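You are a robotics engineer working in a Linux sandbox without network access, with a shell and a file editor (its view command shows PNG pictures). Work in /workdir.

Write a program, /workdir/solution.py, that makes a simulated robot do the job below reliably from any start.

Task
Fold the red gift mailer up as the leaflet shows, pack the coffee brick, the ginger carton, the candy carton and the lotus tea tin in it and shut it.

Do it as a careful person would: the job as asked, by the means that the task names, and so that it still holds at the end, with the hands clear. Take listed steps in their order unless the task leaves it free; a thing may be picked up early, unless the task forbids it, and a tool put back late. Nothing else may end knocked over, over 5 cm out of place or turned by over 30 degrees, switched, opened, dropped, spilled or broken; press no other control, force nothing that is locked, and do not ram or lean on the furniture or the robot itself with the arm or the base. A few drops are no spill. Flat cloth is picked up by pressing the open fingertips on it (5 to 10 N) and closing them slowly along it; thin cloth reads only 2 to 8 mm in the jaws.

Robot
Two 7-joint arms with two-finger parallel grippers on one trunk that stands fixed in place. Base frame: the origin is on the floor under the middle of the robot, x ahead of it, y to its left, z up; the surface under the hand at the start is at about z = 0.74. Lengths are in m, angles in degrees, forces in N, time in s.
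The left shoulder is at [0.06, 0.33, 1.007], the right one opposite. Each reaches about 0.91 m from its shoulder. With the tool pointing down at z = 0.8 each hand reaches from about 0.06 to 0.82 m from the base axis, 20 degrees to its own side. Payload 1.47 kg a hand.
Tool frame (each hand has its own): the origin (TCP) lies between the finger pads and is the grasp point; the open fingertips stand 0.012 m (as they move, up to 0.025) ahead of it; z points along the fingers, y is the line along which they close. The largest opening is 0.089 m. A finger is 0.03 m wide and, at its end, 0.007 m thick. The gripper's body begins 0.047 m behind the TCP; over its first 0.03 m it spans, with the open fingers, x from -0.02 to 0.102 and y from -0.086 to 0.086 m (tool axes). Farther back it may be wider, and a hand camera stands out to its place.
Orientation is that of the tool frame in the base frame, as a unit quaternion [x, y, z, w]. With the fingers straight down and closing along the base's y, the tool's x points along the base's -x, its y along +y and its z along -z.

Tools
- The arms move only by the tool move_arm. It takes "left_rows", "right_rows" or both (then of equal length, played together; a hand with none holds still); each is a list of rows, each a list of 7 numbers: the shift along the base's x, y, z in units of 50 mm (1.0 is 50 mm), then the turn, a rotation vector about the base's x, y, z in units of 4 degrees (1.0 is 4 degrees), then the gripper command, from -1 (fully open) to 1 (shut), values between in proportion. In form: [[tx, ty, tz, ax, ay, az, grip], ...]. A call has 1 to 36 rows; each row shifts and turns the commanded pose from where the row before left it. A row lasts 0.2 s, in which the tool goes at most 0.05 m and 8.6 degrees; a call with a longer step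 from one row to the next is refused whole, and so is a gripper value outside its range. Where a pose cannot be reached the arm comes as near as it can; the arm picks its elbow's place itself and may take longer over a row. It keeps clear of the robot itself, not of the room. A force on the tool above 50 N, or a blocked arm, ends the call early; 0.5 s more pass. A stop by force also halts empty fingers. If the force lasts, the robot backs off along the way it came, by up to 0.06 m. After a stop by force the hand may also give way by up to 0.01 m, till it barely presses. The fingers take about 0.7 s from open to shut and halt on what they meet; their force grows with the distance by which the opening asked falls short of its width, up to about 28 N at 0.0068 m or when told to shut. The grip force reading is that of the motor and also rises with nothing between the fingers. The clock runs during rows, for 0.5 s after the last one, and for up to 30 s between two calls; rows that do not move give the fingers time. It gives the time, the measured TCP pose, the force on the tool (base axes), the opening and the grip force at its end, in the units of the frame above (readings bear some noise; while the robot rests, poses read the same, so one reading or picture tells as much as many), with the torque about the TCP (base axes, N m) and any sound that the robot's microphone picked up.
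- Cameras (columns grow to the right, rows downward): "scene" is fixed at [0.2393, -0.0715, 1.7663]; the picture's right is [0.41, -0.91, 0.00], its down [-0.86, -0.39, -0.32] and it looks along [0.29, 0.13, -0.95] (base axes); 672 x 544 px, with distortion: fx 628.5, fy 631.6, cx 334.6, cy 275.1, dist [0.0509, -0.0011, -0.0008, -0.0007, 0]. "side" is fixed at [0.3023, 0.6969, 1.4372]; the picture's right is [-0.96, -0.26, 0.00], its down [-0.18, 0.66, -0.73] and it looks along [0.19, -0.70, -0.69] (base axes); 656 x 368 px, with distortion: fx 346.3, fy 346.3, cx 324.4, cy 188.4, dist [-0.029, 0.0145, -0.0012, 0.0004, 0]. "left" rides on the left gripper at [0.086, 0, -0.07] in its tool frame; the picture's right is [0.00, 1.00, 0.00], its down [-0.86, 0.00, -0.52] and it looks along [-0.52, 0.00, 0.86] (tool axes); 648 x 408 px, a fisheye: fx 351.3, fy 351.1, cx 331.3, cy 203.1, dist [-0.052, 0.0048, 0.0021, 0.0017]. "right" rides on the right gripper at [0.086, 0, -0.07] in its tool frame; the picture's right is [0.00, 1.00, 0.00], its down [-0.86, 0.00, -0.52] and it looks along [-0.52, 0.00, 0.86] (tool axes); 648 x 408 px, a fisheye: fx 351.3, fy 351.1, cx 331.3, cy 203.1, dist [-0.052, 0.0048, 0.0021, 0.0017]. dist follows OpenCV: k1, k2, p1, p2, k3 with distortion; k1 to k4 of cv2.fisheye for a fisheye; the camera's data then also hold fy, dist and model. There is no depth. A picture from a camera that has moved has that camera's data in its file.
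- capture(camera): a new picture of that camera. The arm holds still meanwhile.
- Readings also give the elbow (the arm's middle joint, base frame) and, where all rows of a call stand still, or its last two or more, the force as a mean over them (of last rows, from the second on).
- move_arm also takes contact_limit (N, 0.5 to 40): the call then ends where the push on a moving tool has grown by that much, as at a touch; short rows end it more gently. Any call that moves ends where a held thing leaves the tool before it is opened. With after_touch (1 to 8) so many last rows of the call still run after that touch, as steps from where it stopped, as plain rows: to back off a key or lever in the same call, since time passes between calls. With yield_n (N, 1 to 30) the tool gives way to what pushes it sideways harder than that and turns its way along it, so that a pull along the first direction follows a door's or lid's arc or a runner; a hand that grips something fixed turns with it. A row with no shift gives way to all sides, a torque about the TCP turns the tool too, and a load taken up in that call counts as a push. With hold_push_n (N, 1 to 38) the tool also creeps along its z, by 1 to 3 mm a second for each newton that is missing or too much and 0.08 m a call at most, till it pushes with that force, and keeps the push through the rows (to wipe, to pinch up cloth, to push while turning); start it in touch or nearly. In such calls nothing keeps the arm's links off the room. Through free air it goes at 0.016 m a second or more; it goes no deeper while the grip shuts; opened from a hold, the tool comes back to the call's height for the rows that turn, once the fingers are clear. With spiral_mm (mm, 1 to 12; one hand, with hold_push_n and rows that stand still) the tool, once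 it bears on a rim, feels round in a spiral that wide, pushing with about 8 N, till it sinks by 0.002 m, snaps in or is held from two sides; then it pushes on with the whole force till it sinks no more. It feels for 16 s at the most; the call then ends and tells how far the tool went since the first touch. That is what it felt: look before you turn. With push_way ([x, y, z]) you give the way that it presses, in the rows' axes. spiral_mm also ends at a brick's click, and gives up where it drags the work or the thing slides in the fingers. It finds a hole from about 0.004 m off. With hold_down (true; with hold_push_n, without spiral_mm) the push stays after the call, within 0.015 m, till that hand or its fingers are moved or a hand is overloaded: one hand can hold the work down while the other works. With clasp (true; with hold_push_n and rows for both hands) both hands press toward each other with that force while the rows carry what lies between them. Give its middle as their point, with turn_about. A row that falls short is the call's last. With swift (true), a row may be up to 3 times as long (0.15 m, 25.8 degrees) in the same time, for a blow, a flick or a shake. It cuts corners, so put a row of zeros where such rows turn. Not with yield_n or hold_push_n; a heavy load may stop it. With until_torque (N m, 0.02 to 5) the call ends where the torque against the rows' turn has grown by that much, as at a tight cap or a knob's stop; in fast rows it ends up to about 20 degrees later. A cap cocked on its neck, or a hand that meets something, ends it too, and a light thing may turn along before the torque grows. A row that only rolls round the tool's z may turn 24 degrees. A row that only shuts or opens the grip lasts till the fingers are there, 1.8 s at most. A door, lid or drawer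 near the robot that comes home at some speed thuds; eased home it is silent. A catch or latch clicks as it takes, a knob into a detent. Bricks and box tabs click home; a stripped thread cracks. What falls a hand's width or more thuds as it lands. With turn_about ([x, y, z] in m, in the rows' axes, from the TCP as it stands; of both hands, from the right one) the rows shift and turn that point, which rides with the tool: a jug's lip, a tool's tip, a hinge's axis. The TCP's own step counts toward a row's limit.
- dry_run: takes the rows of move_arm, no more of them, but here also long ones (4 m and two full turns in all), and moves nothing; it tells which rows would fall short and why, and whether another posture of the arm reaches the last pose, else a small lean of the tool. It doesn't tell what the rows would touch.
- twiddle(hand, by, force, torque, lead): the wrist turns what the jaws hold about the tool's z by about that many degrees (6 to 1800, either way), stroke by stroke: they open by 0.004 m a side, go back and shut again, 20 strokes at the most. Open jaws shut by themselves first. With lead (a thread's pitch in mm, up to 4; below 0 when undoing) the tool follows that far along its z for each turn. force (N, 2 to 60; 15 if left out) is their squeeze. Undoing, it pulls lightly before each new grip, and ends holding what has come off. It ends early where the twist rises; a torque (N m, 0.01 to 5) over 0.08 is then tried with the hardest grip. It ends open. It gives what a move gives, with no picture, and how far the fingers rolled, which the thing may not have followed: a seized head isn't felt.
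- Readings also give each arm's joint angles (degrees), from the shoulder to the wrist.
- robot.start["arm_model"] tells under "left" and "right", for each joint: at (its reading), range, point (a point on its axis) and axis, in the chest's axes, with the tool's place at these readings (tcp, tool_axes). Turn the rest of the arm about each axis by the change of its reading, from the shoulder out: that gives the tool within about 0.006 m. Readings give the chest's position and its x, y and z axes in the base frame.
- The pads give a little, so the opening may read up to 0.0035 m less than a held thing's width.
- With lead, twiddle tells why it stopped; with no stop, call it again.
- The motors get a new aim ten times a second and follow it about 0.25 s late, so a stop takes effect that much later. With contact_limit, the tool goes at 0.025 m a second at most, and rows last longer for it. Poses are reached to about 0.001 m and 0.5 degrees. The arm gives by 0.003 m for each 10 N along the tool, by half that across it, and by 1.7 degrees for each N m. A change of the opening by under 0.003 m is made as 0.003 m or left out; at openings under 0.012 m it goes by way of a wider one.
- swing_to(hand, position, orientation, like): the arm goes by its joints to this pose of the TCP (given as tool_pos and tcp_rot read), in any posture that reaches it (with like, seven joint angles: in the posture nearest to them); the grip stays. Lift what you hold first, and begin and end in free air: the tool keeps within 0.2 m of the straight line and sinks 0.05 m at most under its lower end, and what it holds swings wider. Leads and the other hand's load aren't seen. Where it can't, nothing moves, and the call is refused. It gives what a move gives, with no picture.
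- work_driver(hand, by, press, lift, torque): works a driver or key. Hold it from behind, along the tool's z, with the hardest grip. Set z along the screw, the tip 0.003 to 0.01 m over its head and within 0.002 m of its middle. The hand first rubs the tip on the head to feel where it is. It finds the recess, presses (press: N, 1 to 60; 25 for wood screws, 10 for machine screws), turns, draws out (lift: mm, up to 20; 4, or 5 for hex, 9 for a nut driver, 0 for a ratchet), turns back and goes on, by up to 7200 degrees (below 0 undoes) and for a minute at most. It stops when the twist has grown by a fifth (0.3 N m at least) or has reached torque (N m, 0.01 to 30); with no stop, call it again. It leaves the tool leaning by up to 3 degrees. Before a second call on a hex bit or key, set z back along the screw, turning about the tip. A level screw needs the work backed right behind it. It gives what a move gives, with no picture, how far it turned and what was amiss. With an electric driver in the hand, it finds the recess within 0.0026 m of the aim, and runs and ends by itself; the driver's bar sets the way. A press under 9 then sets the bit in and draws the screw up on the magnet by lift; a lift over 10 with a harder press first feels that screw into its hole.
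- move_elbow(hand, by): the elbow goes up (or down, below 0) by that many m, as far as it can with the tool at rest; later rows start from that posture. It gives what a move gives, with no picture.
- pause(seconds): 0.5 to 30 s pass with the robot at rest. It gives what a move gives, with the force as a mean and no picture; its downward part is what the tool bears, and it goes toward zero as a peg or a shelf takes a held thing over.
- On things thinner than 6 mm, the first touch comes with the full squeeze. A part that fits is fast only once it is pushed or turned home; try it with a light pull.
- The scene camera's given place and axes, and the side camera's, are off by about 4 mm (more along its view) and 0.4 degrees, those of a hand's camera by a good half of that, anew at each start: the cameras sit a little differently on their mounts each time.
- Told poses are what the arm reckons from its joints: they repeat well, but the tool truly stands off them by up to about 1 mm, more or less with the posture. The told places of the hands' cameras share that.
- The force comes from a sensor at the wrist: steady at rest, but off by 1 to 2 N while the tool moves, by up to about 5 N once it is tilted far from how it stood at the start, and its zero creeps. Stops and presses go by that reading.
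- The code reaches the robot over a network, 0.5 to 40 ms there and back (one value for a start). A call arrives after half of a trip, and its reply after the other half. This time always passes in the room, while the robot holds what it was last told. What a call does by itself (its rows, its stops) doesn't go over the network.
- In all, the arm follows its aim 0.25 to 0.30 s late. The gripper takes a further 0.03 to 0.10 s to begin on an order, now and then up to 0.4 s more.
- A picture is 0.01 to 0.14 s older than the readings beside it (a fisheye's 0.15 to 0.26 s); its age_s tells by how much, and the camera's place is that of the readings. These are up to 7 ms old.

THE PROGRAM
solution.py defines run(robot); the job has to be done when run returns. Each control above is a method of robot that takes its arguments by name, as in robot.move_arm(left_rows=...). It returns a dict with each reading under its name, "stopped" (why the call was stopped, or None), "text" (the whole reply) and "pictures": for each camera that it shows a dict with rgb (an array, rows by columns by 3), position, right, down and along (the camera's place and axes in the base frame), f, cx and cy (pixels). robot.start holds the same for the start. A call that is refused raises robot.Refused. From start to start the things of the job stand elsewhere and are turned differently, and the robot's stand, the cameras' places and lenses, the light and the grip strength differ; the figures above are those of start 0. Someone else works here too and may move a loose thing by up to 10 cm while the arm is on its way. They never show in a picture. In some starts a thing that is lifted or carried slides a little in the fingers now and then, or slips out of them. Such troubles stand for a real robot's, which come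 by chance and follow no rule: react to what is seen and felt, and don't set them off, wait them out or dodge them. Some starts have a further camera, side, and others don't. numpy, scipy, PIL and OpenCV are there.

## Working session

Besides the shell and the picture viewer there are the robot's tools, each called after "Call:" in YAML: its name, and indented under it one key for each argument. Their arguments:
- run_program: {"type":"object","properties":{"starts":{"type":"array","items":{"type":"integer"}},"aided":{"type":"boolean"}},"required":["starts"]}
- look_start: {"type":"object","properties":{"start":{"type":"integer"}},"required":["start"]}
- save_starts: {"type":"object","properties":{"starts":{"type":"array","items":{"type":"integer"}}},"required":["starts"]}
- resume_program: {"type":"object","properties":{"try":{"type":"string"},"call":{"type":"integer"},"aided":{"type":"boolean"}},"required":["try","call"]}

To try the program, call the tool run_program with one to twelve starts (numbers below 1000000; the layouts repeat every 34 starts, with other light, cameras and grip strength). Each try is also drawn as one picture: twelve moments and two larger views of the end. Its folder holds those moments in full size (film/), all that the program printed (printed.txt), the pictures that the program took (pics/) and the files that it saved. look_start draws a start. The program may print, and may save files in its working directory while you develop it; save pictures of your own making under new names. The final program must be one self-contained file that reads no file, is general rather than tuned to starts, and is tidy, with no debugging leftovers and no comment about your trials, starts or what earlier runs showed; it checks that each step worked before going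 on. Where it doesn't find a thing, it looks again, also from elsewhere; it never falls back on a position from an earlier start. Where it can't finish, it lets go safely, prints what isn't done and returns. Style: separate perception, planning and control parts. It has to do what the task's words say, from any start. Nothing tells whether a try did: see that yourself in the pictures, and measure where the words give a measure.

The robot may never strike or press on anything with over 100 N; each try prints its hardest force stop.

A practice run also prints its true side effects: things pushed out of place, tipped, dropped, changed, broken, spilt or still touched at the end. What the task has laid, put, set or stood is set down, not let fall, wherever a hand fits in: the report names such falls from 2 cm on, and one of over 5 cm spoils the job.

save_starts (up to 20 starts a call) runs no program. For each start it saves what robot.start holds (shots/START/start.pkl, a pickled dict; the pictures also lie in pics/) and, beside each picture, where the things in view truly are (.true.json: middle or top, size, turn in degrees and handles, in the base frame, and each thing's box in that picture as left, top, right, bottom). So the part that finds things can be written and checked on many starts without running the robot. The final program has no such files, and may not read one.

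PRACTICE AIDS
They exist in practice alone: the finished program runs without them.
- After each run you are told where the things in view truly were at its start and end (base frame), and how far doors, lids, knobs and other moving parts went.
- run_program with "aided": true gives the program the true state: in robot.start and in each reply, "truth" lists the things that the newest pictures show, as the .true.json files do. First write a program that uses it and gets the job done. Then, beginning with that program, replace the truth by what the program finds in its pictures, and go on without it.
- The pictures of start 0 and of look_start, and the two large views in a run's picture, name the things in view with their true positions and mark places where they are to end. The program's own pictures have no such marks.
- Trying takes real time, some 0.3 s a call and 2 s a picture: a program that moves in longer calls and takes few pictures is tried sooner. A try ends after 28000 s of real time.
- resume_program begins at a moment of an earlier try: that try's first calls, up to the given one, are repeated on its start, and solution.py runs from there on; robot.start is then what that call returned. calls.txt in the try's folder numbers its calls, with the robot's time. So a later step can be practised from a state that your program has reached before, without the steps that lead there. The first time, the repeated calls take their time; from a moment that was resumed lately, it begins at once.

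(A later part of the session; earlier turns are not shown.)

```bash
cd /workdir; for d in runs/06[0-5]_*; do n=$(grep -c '^<' $d/log.txt); [ "$n" -gt 0 ] && { echo "== $d"; grep '^<' $d/log.txt | cut -c1-150 | head -24; }; done | head -150
```

```text
== runs/062_start54
<nearly> 89.4 71.8 101.9 tab x 90.3 z 3.1 ([0.491, 0.003, 0.744], 1) F [ 0.2 -1.1 -0.7] w 15.7 tip [-98.2  -4.9   7.3] clicks 0
<squeezed> 89.9 72.4 107.7 tab x 96.9 z 2.5 ([0.491, 0.003, 0.743], 1) F [-0.   0.7 -1.7] w 9.1 tip [-100.7   -4.6    6.5] clicks 0
<push 6> 89.9 72.7 107.4 tab x 96.9 z 2.5 ([0.491, 0.002, 0.742], 0) F [ 0.3  2.1 -1.1] w 9.1 tip [-100.1   -5.3    5.3] clicks 0
<push 4> 89.9 73.0 107.1 tab x 96.9 z 2.4 ([0.491, 0.002, 0.742], 0) F [ 0.   2.4 -0.6] w 9.1 tip [-100.2   -5.     3.3] clicks 0
<push 2> 89.9 73.1 107.1 tab x 97.0 z 2.4 ([0.491, 0.002, 0.741], 0) F [-0.9  3.6  1.8] w 9.1 tip [-99.9  -4.7   3.1] clicks 0
<push 0> 89.9 73.1 107.1 tab x 97.0 z 2.4 ([0.491, 0.002, 0.742], 0) F [-1.9  3.9  5.7] w 9.1 tip [-99.8  -4.7   3.1] clicks 0
<push -2> 89.9 73.1 107.0 tab x 96.9 z 2.4 ([0.491, 0.002, 0.742], 0) F [-3.1  5.3  9.9] w 9.1 tip [-99.8  -4.7   3.1] clicks 0
<opened> 89.8 69.5 109.1 tab x 95.5 z 2.9 ([0.491, 0.003, 0.742], 0) F [ 0.2  0.  -0.4] w 27.5 tip [-99.2  -4.8   5.5] clicks 0
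<rolled> 89.8 69.5 109.1 tab x 95.5 z 2.9 ([0.491, 0.003, 0.742], 0) F [ 0.1 -0.1 -0.4] w 27.5 tip [-99.9  -5.   78.3] clicks 0
<seated> 89.8 69.6 108.8 tab x 95.3 z 2.9 ([0.49, 0.003, 0.742], 0) F [0.5 0.3 0. ] w 0.0 tip [-99.1  -4.7  78.2] clicks 0
== runs/063_start54
<nearly> 89.4 72.2 101.0 tab x 89.7 z 3.1 ([0.491, 0.004, 0.744], 1) F [-0.1 -0.7 -1. ] w 16.3 tip [-98.   -4.5   7.6] clicks 0
<(94, 107, 10)> 89.7 77.1 102.0 tab x 95.7 z 2.0 ([0.491, 0.003, 0.742], 0) F [ 0.2 -0.  -0.3] w 12.5 tip [-100.5   -4.8   10.3] clicks 0
<(96, 109, 10)> 89.7 78.4 101.5 tab x 96.5 z 1.9 ([0.491, 0.003, 0.742], 0) F [ 0.3 -1.1 -0.4] w 12.8 tip [-102.2   -5.5   10.1] clicks 0
<(98, 111, 10)> 89.7 79.1 101.2 tab x 96.9 z 1.8 ([0.491, 0.004, 0.742], 0) F [ 0.2 -2.6 -0. ] w 12.8 tip [-103.6   -5.8   10.2] clicks 0
<(98, 111, 8)> 89.7 80.2 100.2 tab x 97.0 z 1.6 ([0.491, 0.004, 0.742], 0) F [-0.  -2.7  1.3] w 12.8 tip [-103.2   -5.1    9.1] clicks 2
<(98, 111, 6)> 89.7 80.4 100.0 tab x 97.0 z 1.6 ([0.491, 0.003, 0.742], 0) F [ 0.5 -2.6  1.2] w 12.8 tip [-103.1   -5.3    6.8] clicks 2
<(98, 111, 4)> 89.7 80.5 99.8 tab x 96.9 z 1.6 ([0.491, 0.003, 0.742], 0) F [ 0.2 -2.7  1.4] w 12.8 tip [-103.1   -4.8    4.6] clicks 2
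<opened> 89.6 80.6 98.7 tab x 95.9 z 1.6 ([0.491, 0.003, 0.742], 0) F [ 0.3  0.1 -0.2] w 28.0 tip [-100.3   -4.9    4.9] clicks 2
<rolled> 89.6 80.6 98.7 tab x 95.9 z 1.6 ([0.491, 0.003, 0.742], 0) F [ 0.3  0.3 -0.5] w 28.0 tip [-100.1   -5.3   77.4] clicks 2
<seated> 89.5 92.7 86.6 tab x 95.8 z 0.2 ([0.491, 0.003, 0.742], 0) F [ 0.3  0.2 -0.4] w 0.0 tip [-99.8  -5.5  77.1] clicks 2
== runs/065_start21
<nearly> 89.4 71.6 102.2 tab x 90.4 z 3.1 ([0.491, 0.001, 0.742], 0) F [-0.6  0.7  0.2] w 15.5 tip [99.  -5.1  8. ] clicks 0
<stroked> 89.6 70.3 105.0 tab x 92.0 z 3.0 ([0.491, -0.002, 0.741], 0) F [-0.6  2.8  4.7] w 14.0 tip [102.6  -4.9   7. ] clicks 0
<stroked> 89.6 69.7 106.2 tab x 92.6 z 3.0 ([0.491, -0.003, 0.741], 0) F [-0.2  3.1  3.7] w 13.2 tip [104.   -5.1   7. ] clicks 0
<stroked> 89.7 69.7 106.4 tab x 92.8 z 3.0 ([0.491, -0.001, 0.741], 0) F [-0.8  1.5  3.7] w 13.2 tip [101.7  -4.5   6.5] clicks 0
<seated> 89.6 69.8 106.0 tab x 92.5 z 3.0 ([0.49, 0.001, 0.742], 0) F [ 0.5 -0.1  0.6] w 0.0 tip [99.6 -4.6 77.6] clicks 0
<nearly> 89.7 73.4 105.6 tab x 95.7 z 2.4 ([0.49, 0.002, 0.742], 0) F [ 0.7 -1.   0. ] w 12.7 tip [99.3 -5.1  8.4] clicks 0
<stroked> 89.7 77.3 103.0 tab x 97.0 z 2.0 ([0.491, 0.0, 0.742], 0) F [0.1 1.7 1.8] w 13.2 tip [104.5  -4.7   4.6] clicks 0
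<stroked> 89.7 79.5 100.8 tab x 96.9 z 1.7 ([0.49, 0.0, 0.742], 0) F [0.7 2.5 1.8] w 13.2 tip [105.1  -4.6   5.1] clicks 0
<stroked> 89.6 79.8 99.4 tab x 95.8 z 1.7 ([0.49, 0.001, 0.742], 0) F [0.4 0.1 0.5] w 12.7 tip [102.4  -4.8   3.5] clicks 0
<seated> 89.5 91.8 87.5 tab x 95.8 z 0.3 ([0.49, 0.001, 0.742], 0) F [ 0.5 -0.3  0.7] w 0.0 tip [99.4 -5.  77. ] clicks 2
<nearly> 89.4 71.6 102.2 tab x 90.4 z 3.1 ([0.491, 0.003, 0.742], 0) F [ 0.5 -1.2 -0.5] w 15.3 tip [-98.   -5.4   8.3] clicks 2
<stroked> 89.6 70.3 104.9 tab x 91.9 z 3.0 ([0.491, 0.005, 0.741], 0) F [-0.2 -5.6  4.4] w 14.0 tip [-100.7   -5.4    7.2] clicks 2
<stroked> 89.8 69.5 108.6 tab x 94.9 z 2.9 ([0.491, 0.007, 0.742], 0) F [-0.4 -4.4  2.9] w 13.2 tip [-104.5   -5.5    6.1] clicks 2
<stroked> 89.8 69.5 108.6 tab x 94.9 z 2.9 ([0.491, 0.006, 0.742], 0) F [0.3 0.1 0.1] w 12.5 tip [-102.4   -5.1    4.5] clicks 2
<seated> 89.8 69.8 108.0 tab x 94.6 z 2.9 ([0.491, 0.006, 0.743], 0) F [0.3 0.5 0.3] w 0.0 tip [-99.5  -5.   77.7] clicks 2
<nearly> 89.9 69.4 109.3 tab x 95.6 z 2.9 ([0.491, 0.004, 0.743], 0) F [-0.1  2.5 -0.5] w 14.0 tip [-98.9  -5.    7.4] clicks 2
<stroked> 89.9 69.4 109.3 tab x 95.6 z 2.9 ([0.491, 0.005, 0.742], 0) F [ 0.1 -2.8  1.9] w 14.4 tip [-104.3   -5.2    5.4] clicks 2
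<stroked> 89.9 69.4 109.3 tab x 95.6 z 2.9 ([0.491, 0.006, 0.742], 0) F [ 0.3 -3.3  2.3] w 14.4 tip [-104.9   -5.8    6.1] clicks 2
<stroked> 89.9 69.4 109.2 tab x 95.5 z 2.9 ([0.491, 0.005, 0.742], 0) F [0.  0.2 0.3] w 13.6 tip [-102.9   -5.     4.1] clicks 2
<seated> 89.8 69.6 108.7 tab x 95.2 z 2.9 ([0.491, 0.005, 0.742], 0) F [0.5 0.9 0. ] w 0.0 tip [-99.5  -4.7  77.3] clicks 2
<nearly> 89.8 72.8 106.2 tab x 95.8 z 2.5 ([0.491, 0.004, 0.743], 1) F [ 0.3  1.8 -1. ] w 14.0 tip [-98.9  -5.4   7.2] clicks 2
<stroked> 89.7 76.9 103.3 tab x 96.9 z 2.0 ([0.491, 0.004, 0.742], 0) F [ 0.5 -2.1  1.2] w 14.4 tip [-104.5   -5.4    4.8] clicks 2
<stroked> 89.7 78.9 101.4 tab x 96.9 z 1.8 ([0.491, 0.005, 0.742], 0) F [ 0.2 -2.8  1.5] w 14.4 tip [-105.1   -5.1    4.5] clicks 2
<stroked> 89.6 79.2 99.9 tab x 95.7 z 1.8 ([0.491, 0.004, 0.742], 0) F [0.3 0.3 0.2] w 13.6 tip [-102.5   -5.1    3.1] clicks 2
== runs/065_start3
<nearly> 89.5 71.0 103.3 tab x 90.9 z 3.1 ([0.487, -0.001, 0.742], 0) F [-0.9  1.6  0.5] w 14.8 tip [98.6 -4.5  8.1] clicks 0
<stroked> 89.5 70.5 104.4 tab x 91.6 z 3.1 ([0.487, -0.003, 0.741], 0) F [-0.8  4.4  3.8] w 14.4 tip [101.7  -4.8   7.2] clicks 0
<stroked> 89.6 69.9 105.8 tab x 92.4 z 3.0 ([0.487, -0.006, 0.742], 0) F [-1.6  4.7  4.9] w 13.6 tip [104.9  -4.6   6.7] clicks 0
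<stroked> 89.6 69.8 106.1 tab x 92.6 z 3.0 ([0.487, -0.003, 0.742], 0) F [-1.3  2.2  4. ] w 13.6 tip [102.1  -4.4   6.3] clicks 0
<seated> 89.6 70.1 105.6 tab x 92.4 z 3.0 ([0.487, -0.002, 0.743], 0) F [0.1 0.3 0.6] w 0.0 tip [99.4 -4.9 77.9] clicks 0
<nearly> 89.7 73.3 105.7 tab x 95.7 z 2.5 ([0.486, 0.0, 0.742], 0) F [ 0.1 -1.6  0.2] w 13.6 tip [98.7 -4.9  7.7] clicks 0
<stroked> 89.7 77.9 102.4 tab x 97.0 z 1.9 ([0.486, -0.002, 0.742], 0) F [0.1 0.8 1.6] w 13.2 tip [104.3  -5.1   3.9] clicks 0
<stroked> 89.7 79.7 100.6 tab x 96.9 z 1.7 ([0.486, -0.003, 0.742], 0) F [0.2 3.2 2.4] w 13.6 tip [106.1  -4.6   5. ] clicks 0
<stroked> 89.6 79.6 99.6 tab x 95.8 z 1.7 ([0.487, -0.002, 0.742], 0) F [0.3 0.8 1.5] w 13.2 tip [103.   -5.3   3.8] clicks 0
<seated> 89.5 92.7 86.6 tab x 95.8 z 0.2 ([0.487, -0.002, 0.742], 0) F [0.3 0.2 0.6] w 0.0 tip [99.3 -4.7 78.1] clicks 2
<nearly> 89.7 69.7 107.3 tab x 93.8 z 2.9 ([0.488, -0.001, 0.743], 1) F [-0.3  0.9  0.3] w 12.0 tip [-97.9  -5.4   7.8] clicks 2
<stroked> 89.7 69.7 107.4 tab x 93.9 z 2.9 ([0.488, 0.001, 0.742], 1) F [-0.7 -5.3  3.8] w 12.8 tip [-101.1   -5.3    7.2] clicks 2
<stroked> 89.9 69.4 109.3 tab x 95.6 z 2.9 ([0.488, 0.001, 0.742], 1) F [-0.9 -5.9  2.9] w 12.8 tip [-102.9   -5.     6.7] clicks 2
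<stroked> 89.9 69.3 109.4 tab x 95.6 z 2.9 ([0.488, -0.001, 0.742], 0) F [-0.7 -2.9  2.1] w 12.4 tip [-100.5   -4.3    6.3] clicks 2
<seated> 89.8 69.6 108.9 tab x 95.4 z 2.9 ([0.488, -0.001, 0.743], 1) F [0.2 0.2 0.1] w 0.0 tip [-99.   -4.8  78. ] clicks 2
<nearly> 89.8 69.6 108.5 tab x 94.9 z 2.9 ([0.488, -0.001, 0.742], 1) F [-0.2  0.2  0.2] w 13.2 tip [-98.3  -4.6   8.9] clicks 2
<stroked> 89.8 69.5 108.6 tab x 94.9 z 2.9 ([0.487, 0.001, 0.742], 1) F [ 0.  -3.6  3. ] w 14.0 tip [-101.9   -5.4    6.1] clicks 2
<stroked> 89.9 69.4 109.2 tab x 95.5 z 2.9 ([0.487, 0.001, 0.743], 0) F [-0.4 -5.5  1.2] w 14.4 tip [-103.2   -5.2    6.1] clicks 2
<stroked> 89.9 69.4 109.3 tab x 95.6 z 2.9 ([0.488, -0.001, 0.742], 0) F [-0.1 -2.8  1.8] w 13.6 tip [-101.3   -4.9    5.7] clicks 2
<seated> 89.8 69.6 108.8 tab x 95.3 z 2.9 ([0.488, -0.001, 0.742], 1) F [ 0.1  0.  -0.1] w 0.0 tip [-98.4  -5.4  77.7] clicks 2
<nearly> 89.8 69.6 108.1 tab x 94.5 z 2.9 ([0.488, -0.001, 0.743], 0) F [-0.1  0.7 -0.3] w 13.2 tip [-97.8  -4.6   7.9] clicks 2
<stroked> 89.8 69.6 108.2 tab x 94.6 z 2.9 ([0.487, 0.001, 0.742], 1) F [-0.5 -4.5  3.1] w 14.0 tip [-102.    -5.2    6.5] clicks 2
<stroked> 89.9 69.3 109.4 tab x 95.6 z 2.9 ([0.487, 0.001, 0.742], 0) F [-0.4 -6.5  1.8] w 14.0 tip [-103.5   -5.5    6.2] clicks 2
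<stroked> 89.9 69.3 109.5 tab x 95.7 z 2.9 ([0.488, -0.001, 0.742], 0) F [-0.2 -3.2  1.4] w 13.6 tip [-101.4   -5.1    6.1] clicks 2
== runs/065_start37
<nearly> 89.4 71.6 102.2 tab x 90.4 z 3.1 ([0.489, 0.0, 0.742], 0) F [-0.6  1.  -0.1] w 15.5 tip [98.4 -5.4  7.9] clicks 0
<stroked> 89.8 69.6 108.3 tab x 94.7 z 2.9 ([0.489, -0.002, 0.742], 0) F [-0.3  3.5  2.1] w 13.2 tip [103.7  -5.3   5.1] clicks 0
<stroked> 89.8 69.6 108.4 tab x 94.8 z 2.9 ([0.488, -0.004, 0.742], 0) F [-0.3  4.1  2.4] w 13.2 tip [105.2  -5.    6.1] clicks 0
<stroked> 89.8 69.6 108.3 tab x 94.7 z 2.9 ([0.489, -0.001, 0.742], 0) F [-0.3  1.6  0.6] w 12.9 tip [102.5  -5.3   4.7] clicks 0
<seated> 89.7 69.8 107.8 tab x 94.4 z 2.9 ([0.489, -0.001, 0.742], 0) F [-0.5  0.3  0.1] w 0.0 tip [99.9 -4.8 77.9] clicks 0
<nearly> 89.6 69.7 106.3 tab x 92.7 z 3.0 ([0.489, 0.0, 0.743], 0) F [-0.5 -0.4 -0.5] w 13.2 tip [99.2 -4.4  7.7] clicks 0
<stroked> 89.6 69.7 106.3 tab x 92.7 z 3.0 ([0.488, -0.003, 0.742], 0) F [-0.9  3.1  1.8] w 13.2 tip [102.6  -4.2   5.7] clicks 0
<stroked> 89.7 69.7 106.5 tab x 93.0 z 3.0 ([0.488, -0.005, 0.742], 0) F [0.1 3.9 1.9] w 13.2 tip [105.   -5.1   5.7] clicks 0
<stroked> 89.7 69.7 106.5 tab x 93.0 z 3.0 ([0.488, -0.003, 0.742], 0) F [-0.5  0.6  2.3] w 13.2 tip [102.2  -4.9   4.6] clicks 0
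<seated> 89.6 69.8 106.1 tab x 92.6 z 3.0 ([0.488, -0.003, 0.743], 0) F [-0.3  0.4 -0.3] w 0.0 tip [99.7 -5.  77.1] clicks 0
<nearly> 89.7 69.6 107.6 tab x 94.0 z 2.9 ([0.488, 0.0, 0.743], 0) F [-0.3 -2.6 -0.6] w 11.9 tip [99.8 -4.9  7. ] clicks 0
<stroked> 89.8 69.6 108.2 tab x 94.6 z 2.9 ([0.488, -0.004, 0.742], 0) F [-0.1  2.3  2.2] w 11.6 tip [104.4  -4.2   5. ] clicks 0
<stroked> 89.8 69.6 108.5 tab x 94.9 z 2.9 ([0.488, -0.005, 0.742], 0) F [-0.7  3.2  1.7] w 11.2 tip [105.2  -4.1   5. ] clicks 0
<stroked> 89.8 69.5 108.6 tab x 94.9 z 2.9 ([0.488, -0.002, 0.742], 0) F [-0.4  0.   1.5] w 11.2 tip [102.6  -4.4   5.2] clicks 0
<seated> 89.8 69.7 108.1 tab x 94.6 z 2.9 ([0.488, -0.003, 0.743], 0) F [-0.6  0.4 -0.2] w 0.0 tip [99.8 -4.7 78. ] clicks 0
== runs/065_start46
<nearly> 89.4 71.6 102.1 tab x 90.3 z 3.1 ([0.49, -0.001, 0.742], 0) F [-0.7  0.3 -0.4] w 15.2 tip [97.9 -4.9  7.8] clicks 0
<stroked> 89.6 70.1 105.4 tab x 92.2 z 3.0 ([0.489, -0.004, 0.741], 0) F [-1.4  2.5  3.5] w 13.7 tip [101.5  -5.5   7. ] clicks 0
<stroked> 89.6 69.9 105.8 tab x 92.4 z 3.0 ([0.49, -0.007, 0.742], 0) F [-1.7  3.4  2.8] w 13.7 tip [104.4  -4.7   6.9] clicks 0
<stroked> 89.6 69.8 106.0 tab x 92.5 z 3.0 ([0.49, -0.005, 0.742], 0) F [-0.6  2.1  2.8] w 13.7 tip [102.1  -4.7   6.1] clicks 0
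<seated> 89.6 70.1 105.5 tab x 92.3 z 3.0 ([0.489, -0.004, 0.742], 0) F [-0.6  0.2 -0.6] w 0.0 tip [99.3 -4.9 78.5] clicks 0
<nearly> 89.8 73.8 105.3 tab x 95.8 z 2.4 ([0.489, -0.003, 0.742], 0) F [-0.3 -0.9 -0.7] w 14.1 tip [99.3 -5.4  7.7] clicks 0
<stroked> 89.7 76.8 102.3 tab x 95.7 z 2.0 ([0.489, -0.004, 0.742], 0) F [-0.5  0.4 -0.2] w 13.7 tip [103.9  -4.5   4.5] clicks 0
<stroked> 89.7 79.5 100.9 tab x 97.0 z 1.7 ([0.489, -0.005, 0.742], 0) F [-0.3  2.6  1.2] w 14.1 tip [106.5  -5.2   3.8] clicks 0
<stroked> 89.6 79.5 99.7 tab x 95.8 z 1.7 ([0.489, -0.004, 0.742], 0) F [-0.5  0.  -0.2] w 13.7 tip [102.3  -4.6   4.1] clicks 0
<seated> 89.5 92.7 86.6 tab x 95.8 z 0.2 ([0.489, -0.003, 0.742], 0) F [-0.4  0.  -0.7] w 0.0 tip [98.3 -5.5 77.6] clicks 2
<nearly> 89.4 71.6 102.2 tab x 90.4 z 3.1 ([0.489, -0.001, 0.743], 0) F [ 0.2  1.4 -0.4] w 15.2 tip [-96.8  -5.3   8.3] clicks 2
<stroked> 89.6 70.1 105.4 tab x 92.2 z 3.0 ([0.489, 0.003, 0.742], 0) F [-0.5 -3.6  3.3] w 13.7 tip [-101.7   -5.1    6.4] clicks 2
<stroked> 89.6 69.9 105.8 tab x 92.4 z 3.0 ([0.489, 0.004, 0.742], 0) F [-0.7 -5.5  1.6] w 13.7 tip [-103.2   -5.4    6.2] clicks 2
<stroked> 89.6 69.8 106.0 tab x 92.5 z 3.0 ([0.489, 0.002, 0.742], 0) F [-1.  -3.   2.2] w 13.3 tip [-101.6   -4.5    6. ] clicks 2
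<seated> 89.6 70.2 105.3 tab x 92.2 z 3.0 ([0.488, 0.002, 0.742], 0) F [ 0.3  0.5 -0.1] w 0.0 tip [-99.9  -5.5  77.6] clicks 2
<nearly> 89.8 73.7 105.4 tab x 95.8 z 2.4 ([0.489, 0.001, 0.744], 1) F [-0.2  2.7 -1.2] w 13.3 tip [-99.7  -4.8   8.2] clicks 2
<stroked> 89.7 78.6 101.7 tab x 97.0 z 1.8 ([0.488, 0.001, 0.742], 0) F [ 0.5 -1.8  1.2] w 13.3 tip [-104.6   -5.1    4.5] clicks 2
<stroked> 89.7 80.3 100.0 tab x 96.9 z 1.6 ([0.488, 0.002, 0.742], 0) F [-0.1 -2.7  1.7] w 13.3 tip [-105.3   -4.1    5.2] clicks 4
<seated> 89.5 92.9 86.4 tab x 95.8 z 0.2 ([0.488, 0.001, 0.742], 0) F [ 0.3  0.3 -0.3] w 0.0 tip [-99.   -4.5  77.5] clicks 4
== runs/065_start54
<nearly> 89.5 71.2 103.0 tab x 90.8 z 3.1 ([0.49, -0.001, 0.742], 0) F [-0.1  0.4 -0.7] w 15.2 tip [98.8 -5.3  7.4] clicks 0
<stroked> 89.5 70.4 104.7 tab x 91.8 z 3.1 ([0.49, -0.004, 0.741], 0) F [-0.6  2.8  2.8] w 14.4 tip [102.5  -5.1   6.7] clicks 0
<stroked> 89.6 70.1 105.3 tab x 92.1 z 3.0 ([0.49, -0.006, 0.741], 0) F [-0.1  4.5  1.7] w 13.6 tip [105.2  -5.3   6.6] clicks 0
<stroked> 89.6 70.0 105.5 tab x 92.2 z 3.0 ([0.49, -0.003, 0.741], 0) F [-0.4  2.1  2.7] w 13.6 tip [101.3  -5.5   6.6] clicks 0
<seated> 89.6 70.3 105.0 tab x 92.0 z 3.0 ([0.49, 0.0, 0.742], 0) F [ 0.1 -0.1 -0.4] w 0.0 tip [99.5 -5.2 77.7] clicks 0
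<nearly> 89.7 73.8 105.3 tab x 95.8 z 2.4 ([0.49, 0.0, 0.742], 0) F [ 0.  -0.2 -0.6] w 14.1 tip [98.7 -4.7  7.9] clicks 0
<stroked> 89.7 78.1 101.8 tab x 96.5 z 1.9 ([0.49, -0.001, 0.742], 0) F [-0.   0.9  0.1] w 14.1 tip [104.   -4.7   3.8] clicks 0
<stroked> 89.7 80.4 99.9 tab x 96.9 z 1.6 ([0.489, -0.002, 0.741], 0) F [0.4 2.8 1.5] w 14.4 tip [105.7  -5.3   4.9] clicks 2
<seated> 89.5 91.4 87.9 tab x 95.8 z 0.4 ([0.49, -0.001, 0.742], 0) F [ 0.  -0.4 -0.4] w 0.0 tip [100.3  -4.8  78.4] clicks 2
<nearly> 90.0 69.5 110.6 tab x 97.0 z 2.8 ([0.491, 0.0, 0.743], 1) F [ 0.   1.3 -1. ] w 13.6 tip [-98.5  -5.1   7.4] clicks 2
<stroked> 89.9 69.4 109.3 tab x 95.6 z 2.9 ([0.49, 0.002, 0.742], 0) F [ 0.3 -3.5  2. ] w 14.4 tip [-103.2   -5.3    5.7] clicks 2
<stroked> 89.9 69.3 109.5 tab x 95.7 z 2.9 ([0.49, 0.003, 0.742], 0) F [-0.6 -4.9  2.7] w 14.7 tip [-104.4   -5.     6.9] clicks 2
<stroked> 89.9 69.3 109.5 tab x 95.7 z 2.9 ([0.49, 0.001, 0.742], 0) F [ 0.1 -2.6  1.4] w 14.4 tip [-102.5   -4.1    4.7] clicks 2
<seated> 89.8 69.5 109.1 tab x 95.5 z 2.9 ([0.49, 0.001, 0.742], 0) F [ 0.   0.  -0.5] w 0.0 tip [-99.3  -5.   77.7] clicks 2
<nearly> 89.8 69.5 108.7 tab x 95.1 z 2.9 ([0.49, 0.001, 0.742], 0) F [ 0.1  1.1 -1. ] w 12.8 tip [-98.6  -5.7   7.9] clicks 2
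<stroked> 89.8 69.5 108.7 tab x 95.1 z 2.9 ([0.49, 0.002, 0.742], 0) F [-0.1 -3.3  1.8] w 13.1 tip [-102.6   -4.5    6.8] clicks 2
<stroked> 89.9 69.5 109.0 tab x 95.4 z 2.9 ([0.49, 0.003, 0.742], 0) F [-0.5 -5.4  2.4] w 13.6 tip [-103.4   -5.2    7. ] clicks 2
<stroked> 89.9 69.4 109.1 tab x 95.4 z 2.9 ([0.49, 0.001, 0.741], 0) F [-0.  -2.5  1.2] w 13.1 tip [-101.3   -4.2    5.4] clicks 2
<seated> 52.0 53.9 61.4 tab x 79.3 z 67.7 ([0.49, 0.001, 0.742], 0) F [ 0.  -0.2 -0.3] w 0.0 tip [-99.   -5.   78.3] clicks 2
<nearly> 89.7 69.6 106.7 tab x 93.1 z 3.0 ([0.491, 0.001, 0.744], 1) F [ 0.   1.7 -1.8] w 13.1 tip [-98.6  -5.1   8.2] clicks 2
<stroked> 89.7 69.7 107.3 tab x 93.8 z 2.9 ([0.49, 0.004, 0.742], 0) F [-0.4 -2.5  0.3] w 13.1 tip [-102.7   -5.6    5.5] clicks 2
<stroked> 89.7 69.7 107.5 tab x 94.0 z 2.9 ([0.49, 0.005, 0.743], 0) F [-1.  -3.8  0.5] w 13.1 tip [-104.2   -4.9    6. ] clicks 2
<stroked> 89.7 69.7 107.5 tab x 94.0 z 2.9 ([0.49, 0.003, 0.742], 0) F [ 0.1 -1.4  0.8] w 12.8 tip [-101.8   -4.6    4.2] clicks 2
<seated> 89.7 69.9 107.0 tab x 93.7 z 2.9 ([0.49, 0.004, 0.743], 0) F [ 0.1  0.1 -0.5] w 0.0 tip [-99.5  -5.2  77. ] clicks 2
== runs/065_start55
<nearly> 89.2 73.6 98.6 tab x 88.7 z 3.1 ([0.487, 0.002, 0.742], 0) F [ 0.  -1.   0.3] w 16.6 tip [98.1 -5.3  7.7] clicks 0
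<stroked> 89.5 70.4 104.7 tab x 91.8 z 3.1 ([0.487, -0.001, 0.741], 0) F [-0.7  2.1  3.1] w 14.1 tip [102.8  -5.    6.6] clicks 0
<stroked> 89.6 69.9 105.9 tab x 92.5 z 3.0 ([0.487, -0.002, 0.742], 0) F [-1.1  3.1  3.2] w 13.1 tip [104.   -5.1   6.9] clicks 0
<stroked> 89.6 69.8 106.1 tab x 92.6 z 3.0 ([0.487, 0.001, 0.742], 0) F [-1.7  1.3  4.1] w 13.1 tip [101.8  -4.7   6.4] clicks 0
<seated> 51.0 47.2 63.0 tab x 82.7 z 73.3 ([0.486, 0.001, 0.742], 0) F [-0.1  0.   0.3] w 0.0 tip [99.7 -4.7 77.7] clicks 0
<nearly> 89.5 70.4 104.5 tab x 91.6 z 3.1 ([0.486, 0.003, 0.743], 1) F [-0.4 -2.6 -0.4] w 14.4 tip [98.7 -4.9  8.1] clicks 0
<stroked> 89.6 69.7 106.4 tab x 92.9 z 3.0 ([0.486, -0.001, 0.742], 0) F [0.2 2.8 2.5] w 13.1 tip [104.   -4.6   5.3] clicks 0
<stroked> 89.6 69.7 106.5 tab x 93.0 z 3.0 ([0.486, -0.002, 0.742], 0) F [0.2 2.8 2. ] w 13.1 tip [104.5  -4.8   5.9] clicks 0
<stroked> 89.6 69.7 106.4 tab x 92.9 z 3.0 ([0.486, 0.0, 0.742], 0) F [-0.1  0.4  1.7] w 13.1 tip [102.2  -5.    4. ] clicks 0
<seated> 50.6 45.9 63.1 tab x 83.8 z 74.7 ([0.486, 0.0, 0.742], 0) F [-0.3  0.3  0.5] w 0.0 tip [99.1 -5.1 77.2] clicks 0
<nearly> 89.8 72.3 106.7 tab x 95.8 z 2.6 ([0.486, 0.003, 0.743], 1) F [ 0.  -2.7 -0.6] w 14.1 tip [99.1 -4.8  7.5] clicks 0
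<stroked> 89.7 74.3 104.8 tab x 95.8 z 2.3 ([0.486, 0.001, 0.742], 0) F [-0.   0.9  0.7] w 14.1 tip [104.8  -5.1   4.5] clicks 0
<stroked> 89.7 77.6 102.6 tab x 96.9 z 1.9 ([0.486, 0.0, 0.742], 0) F [0.4 0.9 0.9] w 14.1 tip [106.   -5.    3.6] clicks 0
<stroked> 89.6 77.6 101.6 tab x 95.8 z 2.0 ([0.486, 0.001, 0.742], 0) F [-0.2  0.1  0.4] w 13.4 tip [102.5  -5.3   4.1] clicks 0
<seated> 89.5 91.8 87.6 tab x 95.9 z 0.3 ([0.486, 0.001, 0.742], 0) F [0.  0.  0.4] w 0.0 tip [99.3 -5.8 77.6] clicks 2
<nearly> 89.4 72.2 101.0 tab x 89.7 z 3.1 ([0.487, 0.004, 0.742], 0) F [ 0.2  0.2 -0.5] w 15.7 tip [-97.2  -5.3   8.2] clicks 2
```

```bash
cd /workdir; for d in runs/05[3-6]_* runs/061_* runs/065_*; do echo "$(basename $d) | $(grep -m1 '^\[relaxed' $d/log.txt | sed 's/.*) //') | $(grep -m1 '^\[over' $d/log.txt | sed 's/.*) //' | cut -c1-34) | $(grep -m1 '^<nearly' $d/log.txt | cut -c9-45) | $(grep -c '^Trouble\|TROUBLE' $d/log.txt)"; done; sed -n 1,120p src/a_geometry.py
```

```text
053_start12 |  |  |  | 
053_start17 |  |  |  | 
053_start21 |  |  |  | 
053_start3 |  |  |  | 
053_start30 |  |  |  | 
053_start7 |  |  |  | 
054_start12 |  |  |  | 
054_start17 |  |  |  | 
054_start21 |  |  |  | 
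054_start3 |  |  |  | 
054_start30 |  |  |  | 
054_start7 |  |  |  | 
055_start34 |  |  |  | 
055_start35 |  |  |  | 
055_start38 |  |  |  | 
055_start39 |  |  |  | 
055_start40 |  |  |  | 
055_start41 |  |  |  | 
055_start42 |  |  |  | 
055_start43 |  |  |  | 
055_start44 |  |  |  | 
055_start45 |  |  |  | 
055_start47 |  |  |  | 
056_start12 |  |  |  | 
056_start17 |  |  |  | 
056_start3 |  |  |  | 
056_start30 |  |  |  | 
056_start48 |  |  |  | 
056_start7 |  |  |  | 
061_start46 | F=87 B=88 L=-10 rf=89 lf=90 lb=90 | Ro=89 Rt=79 Ri=12 rf=90 lf=90 rb=9 |  | 0
061_start49 | F=86 B=88 L=-9 rf=90 lf=90 lb=90 | Ro=90 Rt=78 Ri=12 rf=90 lf=90 rb=9 |  | 0
061_start50 | F=87 B=89 L=-9 rf=89 lf=90 lb=90 | Ro=90 Rt=78 Ri=12 rf=90 lf=90 rb=9 |  | 0
061_start52 | F=88 B=90 L=-11 rf=89 lf=90 lb=90 | Ro=90 Rt=79 Ri=12 rf=90 lf=90 rb=9 |  | 0
061_start54 | F=85 B=87 L=-11 rf=89 lf=90 lb=90 | Ro=90 Rt=79 Ri=12 rf=90 lf=90 rb=9 |  | 0
061_start57 | F=86 B=87 L=-11 rf=89 lf=90 lb=90 | Ro=90 Rt=79 Ri=12 rf=90 lf=90 rb=9 |  | 0
061_start58 | F=86 B=87 L=-12 rf=89 lf=90 lb=90 | Ro=90 Rt=79 Ri=12 rf=90 lf=90 rb=9 |  | 0
061_start60 | F=88 B=88 L=-10 rf=89 lf=90 lb=90 | Ro=90 Rt=78 Ri=12 rf=90 lf=90 rb=9 |  | 0
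061_start61 | F=87 B=87 L=-10 rf=89 lf=90 lb=90 | Ro=90 Rt=79 Ri=12 rf=90 lf=90 rb=9 |  | 0
061_start62 | F=88 B=88 L=-8 rf=89 lf=90 lb=90 | Ro=89 Rt=79 Ri=12 rf=90 lf=90 rb=9 |  | 1
061_start63 | F=88 B=88 L=-9 rf=88 lf=90 lb=90 | Ro=89 Rt=79 Ri=12 rf=90 lf=90 rb=9 |  | 0
061_start66 | F=87 B=88 L=-10 lf=90 rb=87 lb=90 | Ro=90 Rt=79 Ri=12 rf=90 lf=90 rb=9 |  | 0
065_start21 | F=86 B=87 L=-10 rf=89 lf=90 lb=90 | Ro=89 Rt=80 Ri=11 rf=90 lf=90 rb=9 |  89.4 71.6 102.2 tab x 90.4 z 3.1 ([0 | 3
065_start3 | F=86 B=87 L=-9 rf=88 lf=90 lb=90 | Ro=90 Rt=77 Ri=12 rf=90 lf=90 rb=9 |  89.5 71.0 103.3 tab x 90.9 z 3.1 ([0 | 1
065_start37 | F=86 B=87 L=-8 rf=88 lf=90 lb=90 | Ro=89 Rt=79 Ri=12 rf=90 lf=90 rb=9 |  89.4 71.6 102.2 tab x 90.4 z 3.1 ([0 | 3
065_start46 | F=89 B=90 L=-9 rf=89 lf=90 lb=90 | Ro=90 Rt=78 Ri=12 rf=90 lf=90 rb=9 |  89.4 71.6 102.1 tab x 90.3 z 3.1 ([0 | 0
065_start54 | F=87 B=88 L=-11 rf=89 lf=90 lb=90 | Ro=90 Rt=80 Ri=11 rf=90 lf=90 rb=9 |  89.5 71.2 103.0 tab x 90.8 z 3.1 ([0 | 1
065_start55 | F=85 B=86 L=-8 rf=89 lf=90 lb=91 | Ro=90 Rt=78 Ri=12 rf=90 lf=90 rb=9 |  89.2 73.6 98.6 tab x 88.7 z 3.1 ([0. | 0
065_start60 | F=89 B=89 L=-10 rf=89 lf=90 lb=90 | Ro=90 Rt=79 Ri=12 rf=90 lf=90 rb=9 |  89.3 72.5 100.5 tab x 89.5 z 3.1 ([0 | 3
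065_start61 | F=85 B=87 L=-9 rf=89 lf=90 lb=90 | Ro=90 Rt=78 Ri=12 rf=90 lf=90 rb=9 |  89.4 71.2 102.9 tab x 90.7 z 3.1 ([0 | 0
065_start62 | F=86 B=86 L=-10 rf=88 lf=90 lb=90 | Ro=90 Rt=78 Ri=13 rf=90 lf=90 rb=9 |  89.8 69.4 109.3 tab x 95.6 z 2.9 ([0 | 3
065_start63 | F=87 B=88 L=-9 rf=88 lf=90 lb=90 | Ro=90 Rt=78 Ri=12 rf=90 lf=90 rb=9 |  89.2 74.3 97.3 tab x 88.0 z 3.1 ([0. | 3
"""Fold the red gift mailer, pack the four goods in it and shut it.

Lengths are in mm and angles in degrees; poses are 4 x 4 matrices in the base frame.
"""
from contextlib import suppress
from functools import partial

import cv2
import numpy as np
from scipy import ndimage
from scipy.spatial.transform import Rotation

# ======================================================================================
# Geometry
# ======================================================================================

X, Y, Z = np.eye(3)
TABLE = 740.0
LEFT, RIGHT = -1, 1
SIDES = (LEFT, RIGHT)
NAME = {LEFT: "left", RIGHT: "right"}


class Trouble(Exception):
    """A step did not work."""


class Slipped(Trouble):
    """A thing left the fingers that carried it."""


def require(condition, complaint):
    if not condition:
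        raise Trouble(complaint)


def sin(angle):
    return np.sin(np.radians(angle))


def cos(angle):
    return np.cos(np.radians(angle))


def wrap(angle, period=360.0):
    return (angle + period / 2) % period - period / 2


def unit(vector):
    vector = np.asarray(vector, float)
    return vector / np.linalg.norm(vector)


def shift(x=0.0, y=0.0, z=0.0):
    pose = np.eye(4)
    pose[:3, 3] = x, y, z
    return pose


def turn(axis, angle, through=(0, 0, 0)):
    pose = np.eye(4)
    pose[:3, :3] = cv2.Rodrigues(unit(axis) * np.radians(angle))[0]
    pose[:3, 3] = through - pose[:3, :3] @ through
    return pose


def inverse(pose):
    return np.linalg.inv(pose)


def apply(pose, points):
    return np.asarray(points, float) @ pose[:3, :3].T + pose[:3, 3]


def on_table(x, y, yaw):
    return shift(x, y, TABLE) @ turn(Z, yaw)


def yaw_of(pose):
    return np.degrees(np.arctan2(pose[1, 0], pose[0, 0]))


def figures_of(place):
    return np.array([*place[:2, 3], yaw_of(place)])


def rotation_between(start, end):
    return np.degrees(Rotation.from_matrix(end[:3, :3] @ start[:3, :3].T).as_rotvec())


def blend(start, end, share):
    pose = np.eye(4)
    pose[:3, :3] = Rotation.from_rotvec(np.radians(rotation_between(start, end)) * share).as_matrix() @ start[:3, :3]
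    pose[:3, 3] = start[:3, 3] + share * (end[:3, 3] - start[:3, 3])
    return pose


def apart(first, second):
    """How far two poses are apart, a degree counting as 3 mm."""
    return np.linalg.norm(first[:3, 3] - second[:3, 3]) + 3 * np.linalg.norm(rotation_between(first, second))


def steps(start, end, size):
    """Evenly spaced values after start up to end, at most size apart."""
    return np.linspace(start, end, int(np.ceil(abs(end - start) / size)) + 1)[1:]


# The mailer's frame lies on the table under the middle of its floor, with y toward the lid.
CARD = 2.7
MID = CARD / 2
WALL_Y, WALL_HEIGHT = 60.5, 59.1
EAR_X, EAR_LENGTH = 100.0, 56.5
SIDE_X, STRIP, INNER_HEIGHT = 103.3, 6.8, 57.3
LID_Y, TUCK_Y, WING_X = 119.6, 237.2, 91.8
CHAIN_END = SIDE_X + WALL_HEIGHT + STRIP + INNER_HEIGHT


def _panels():
    """Each panel's parent, a point on its crease, the crease's axis and its flat outline."""
    def band(x0, x1, y0, y1):grep: runs/053_start12/log.txt: No such file or directory
grep: runs/053_start12/log.txt: No such file or directory
grep: runs/053_start12/log.txt: No such file or directory
grep: runs/053_start12/log.txt: No such file or directory
grep: runs/053_start17/log.txt: No such file or directory
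grep: runs/053_start17/log.txt: No such file or directory
grep: runs/053_start17/log.txt: No such file or directory
grep: runs/053_start17/log.txt: No such file or directory
grep: runs/053_start21/log.txt: No such file or directory
grep: runs/053_start21/log.txt: No such file or directory
grep: runs/053_start21/log.txt: No such file or directory
grep: runs/053_start21/log.txt: No such file or directory
grep: runs/053_start3/log.txt: No such file or directory
grep: runs/053_start3/log.txt: No such file or directory
grep: runs/053_start3/log.txt: No such file or directory
grep: runs/053_start3/log.txt: No such file or directory
grep: runs/053_start30/log.txt: No such file or directory
grep: runs/053_start30/log.txt: No such file or directory
grep: runs/053_start30/log.txt: No such file or directory
grep: runs/053_start30/log.txt: No such file or directory
grep: runs/053_start7/log.txt: No such file or directory
grep: runs/053_start7/log.txt: No such file or directory
grep: runs/053_start7/log.txt: No such file or directory
grep: runs/053_start7/log.txt: No such file or directory
grep: runs/054_start12/log.txt: No such file or directory
grep: runs/054_start12/log.txt: No such file or directory
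grep: runs/054_start12/log.txt: No such file or directory
grep: runs/054_start12/log.txt: No such file or directory
grep: runs/054_start17/log.txt: No such file or directory
grep: runs/054_start17/log.txt: No such file or directory
grep: runs/054_start17/log.txt: No such file or directory
grep: runs/054_start17/log.txt: No such file or directory
grep: runs/054_start21/log.txt: No such file or directory
grep: runs/054_start21/log.txt: No such file or directory
grep: runs/054_start21/log.txt: No such file or directory
grep: runs/054_start21/log.txt: No such file or directory
grep: runs/054_start3/log.txt: No such file or directory
grep: runs/054_start3/log.txt: No such file or directory
grep: runs/054_start3/log.txt: No such file or directory
grep: runs/054_start3/log.txt: No such file or directory
grep: runs/054_start30/log.txt: No such file or directory
grep: runs/054_start30/log.txt: No such file or directory
grep: runs/054_start30/log.txt: No such file or directory
grep: runs/054_start30/log.txt: No such file or directory
grep: runs/054_start7/log.txt: No such file or directory
grep: runs/054_start7/log.txt: No such file or directory
grep: runs/054_start7/log.txt: No such file or directory
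grep: runs/054_start7/log.txt: No such file or directory
grep: runs/055_start34/log.txt: No such file or directory
grep: runs/055_start34/log.txt: No such file or directory
grep: runs/055_start34/log.txt: No such file or directory
grep: runs/055_start34/log.txt: No such file or directory
grep: runs/055_start35/log.txt: No such file or directory
grep: runs/055_start35/log.txt: No such file or directory
grep: runs/055_start35/log.txt: No such file or directory
grep: runs/055_start35/log.txt: No such file or directory
grep: runs/055_start38/log.txt: No such file or directory
grep: runs/055_start38/log.txt: No such file or directory
grep: runs/055_start38/log.txt: No such file or directory
grep: runs/055_start38/log.txt: No such file or directory
grep: runs/055_start39/log.txt: No such file or directory
grep: runs/055_start39/log.txt: No such file or directory
grep: runs/055_start39/log.txt: No such file or directory
grep: runs/055_start39/log.txt: No such file or directory
grep: runs/055_start40/log.txt: No such file or directory
grep: runs/055_start40/log.txt: No such file or directory
grep: runs/055_start40/log.txt: No such file or directory
grep: runs/055_start40/log.txt: No such file or directory
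grep: runs/055_start41/log.txt: No such file or directory
grep: runs/055_start41/log.txt: No such file or directory
grep: runs/055_start41/log.txt: No such file or directory
grep: runs/055_start41/log.txt: No such file or directory
grep: runs/055_start42/log.txt: No such file or directory
grep: runs/055_start42/log.txt: No such file or directory
grep: runs/055_start42/log.txt: No such file or directory
grep: runs/055_start42/log.txt: No such file or directory
grep: runs/055_start43/log.txt: No such file or directory
grep: runs/055_start43/log.txt: No such file or directory
grep: runs/055_start43/log.txt: No such file or directory
grep: runs/055_start43/log.txt: No such file or directory
grep: runs/055_start44/log.txt: No such file or directory
grep: runs/055_start44/log.txt: No such file or directory
grep: runs/055_start44/log.txt: No such file or directory
grep: runs/055_start44/log.txt: No such file or directory
grep: runs/055_start45/log.txt: No such file or directory
grep: runs/055_start45/log.txt: No such file or directory
grep: runs/055_start45/log.txt: No such file or directory
grep: runs/055_start45/log.txt: No such file or directory
grep: runs/055_start47/log.txt: No such file or directory
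grep: runs/055_start47/log.txt: No such file or directory
grep: runs/055_start47/log.txt: No such file or directory
grep: runs/055_start47/log.txt: No such file or directory
grep: runs/056_start12/log.txt: No such file or directory
grep: runs/056_start12/log.txt: No such file or directory
grep: runs/056_start12/log.txt: No such file or directory
grep: runs/056_start12/log.txt: No such file or directory
grep: runs/056_start17/log.txt: No such file or directory
grep: runs/056_start17/log.txt: No such file or directory
grep: runs/056_start17/log.txt: No such file or directory
grep: runs/056_start17/log.txt: No such file or directory
grep: runs/056_start3/log.txt: No such file or directory
grep: runs/056_start3/log.txt: No such file or directory
grep: runs/056_start3/log.txt: No such file or directory
grep: runs/056_start3/log.txt: No such file or directory
grep: runs/056_start30/log.txt: No such file or directory
grep: runs/056_start30/log.txt: No such file or directory
grep: runs/056_start30/log.txt: No such file or directory
grep: runs/056_start30/log.txt: No such file or directory
grep: runs/056_start48/log.txt: No such file or directory
grep: runs/056_start48/log.txt: No such file or directory
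grep: runs/056_start48/log.txt: No such file or directory
grep: runs/056_start48/log.txt: No such file or directory
grep: runs/056_start7/log.txt: No such file or directory
grep: runs/056_start7/log.txt: No such file or directory
grep: runs/056_start7/log.txt: No such file or directory
grep: runs/056_start7/log.txt: No such file or directory
```

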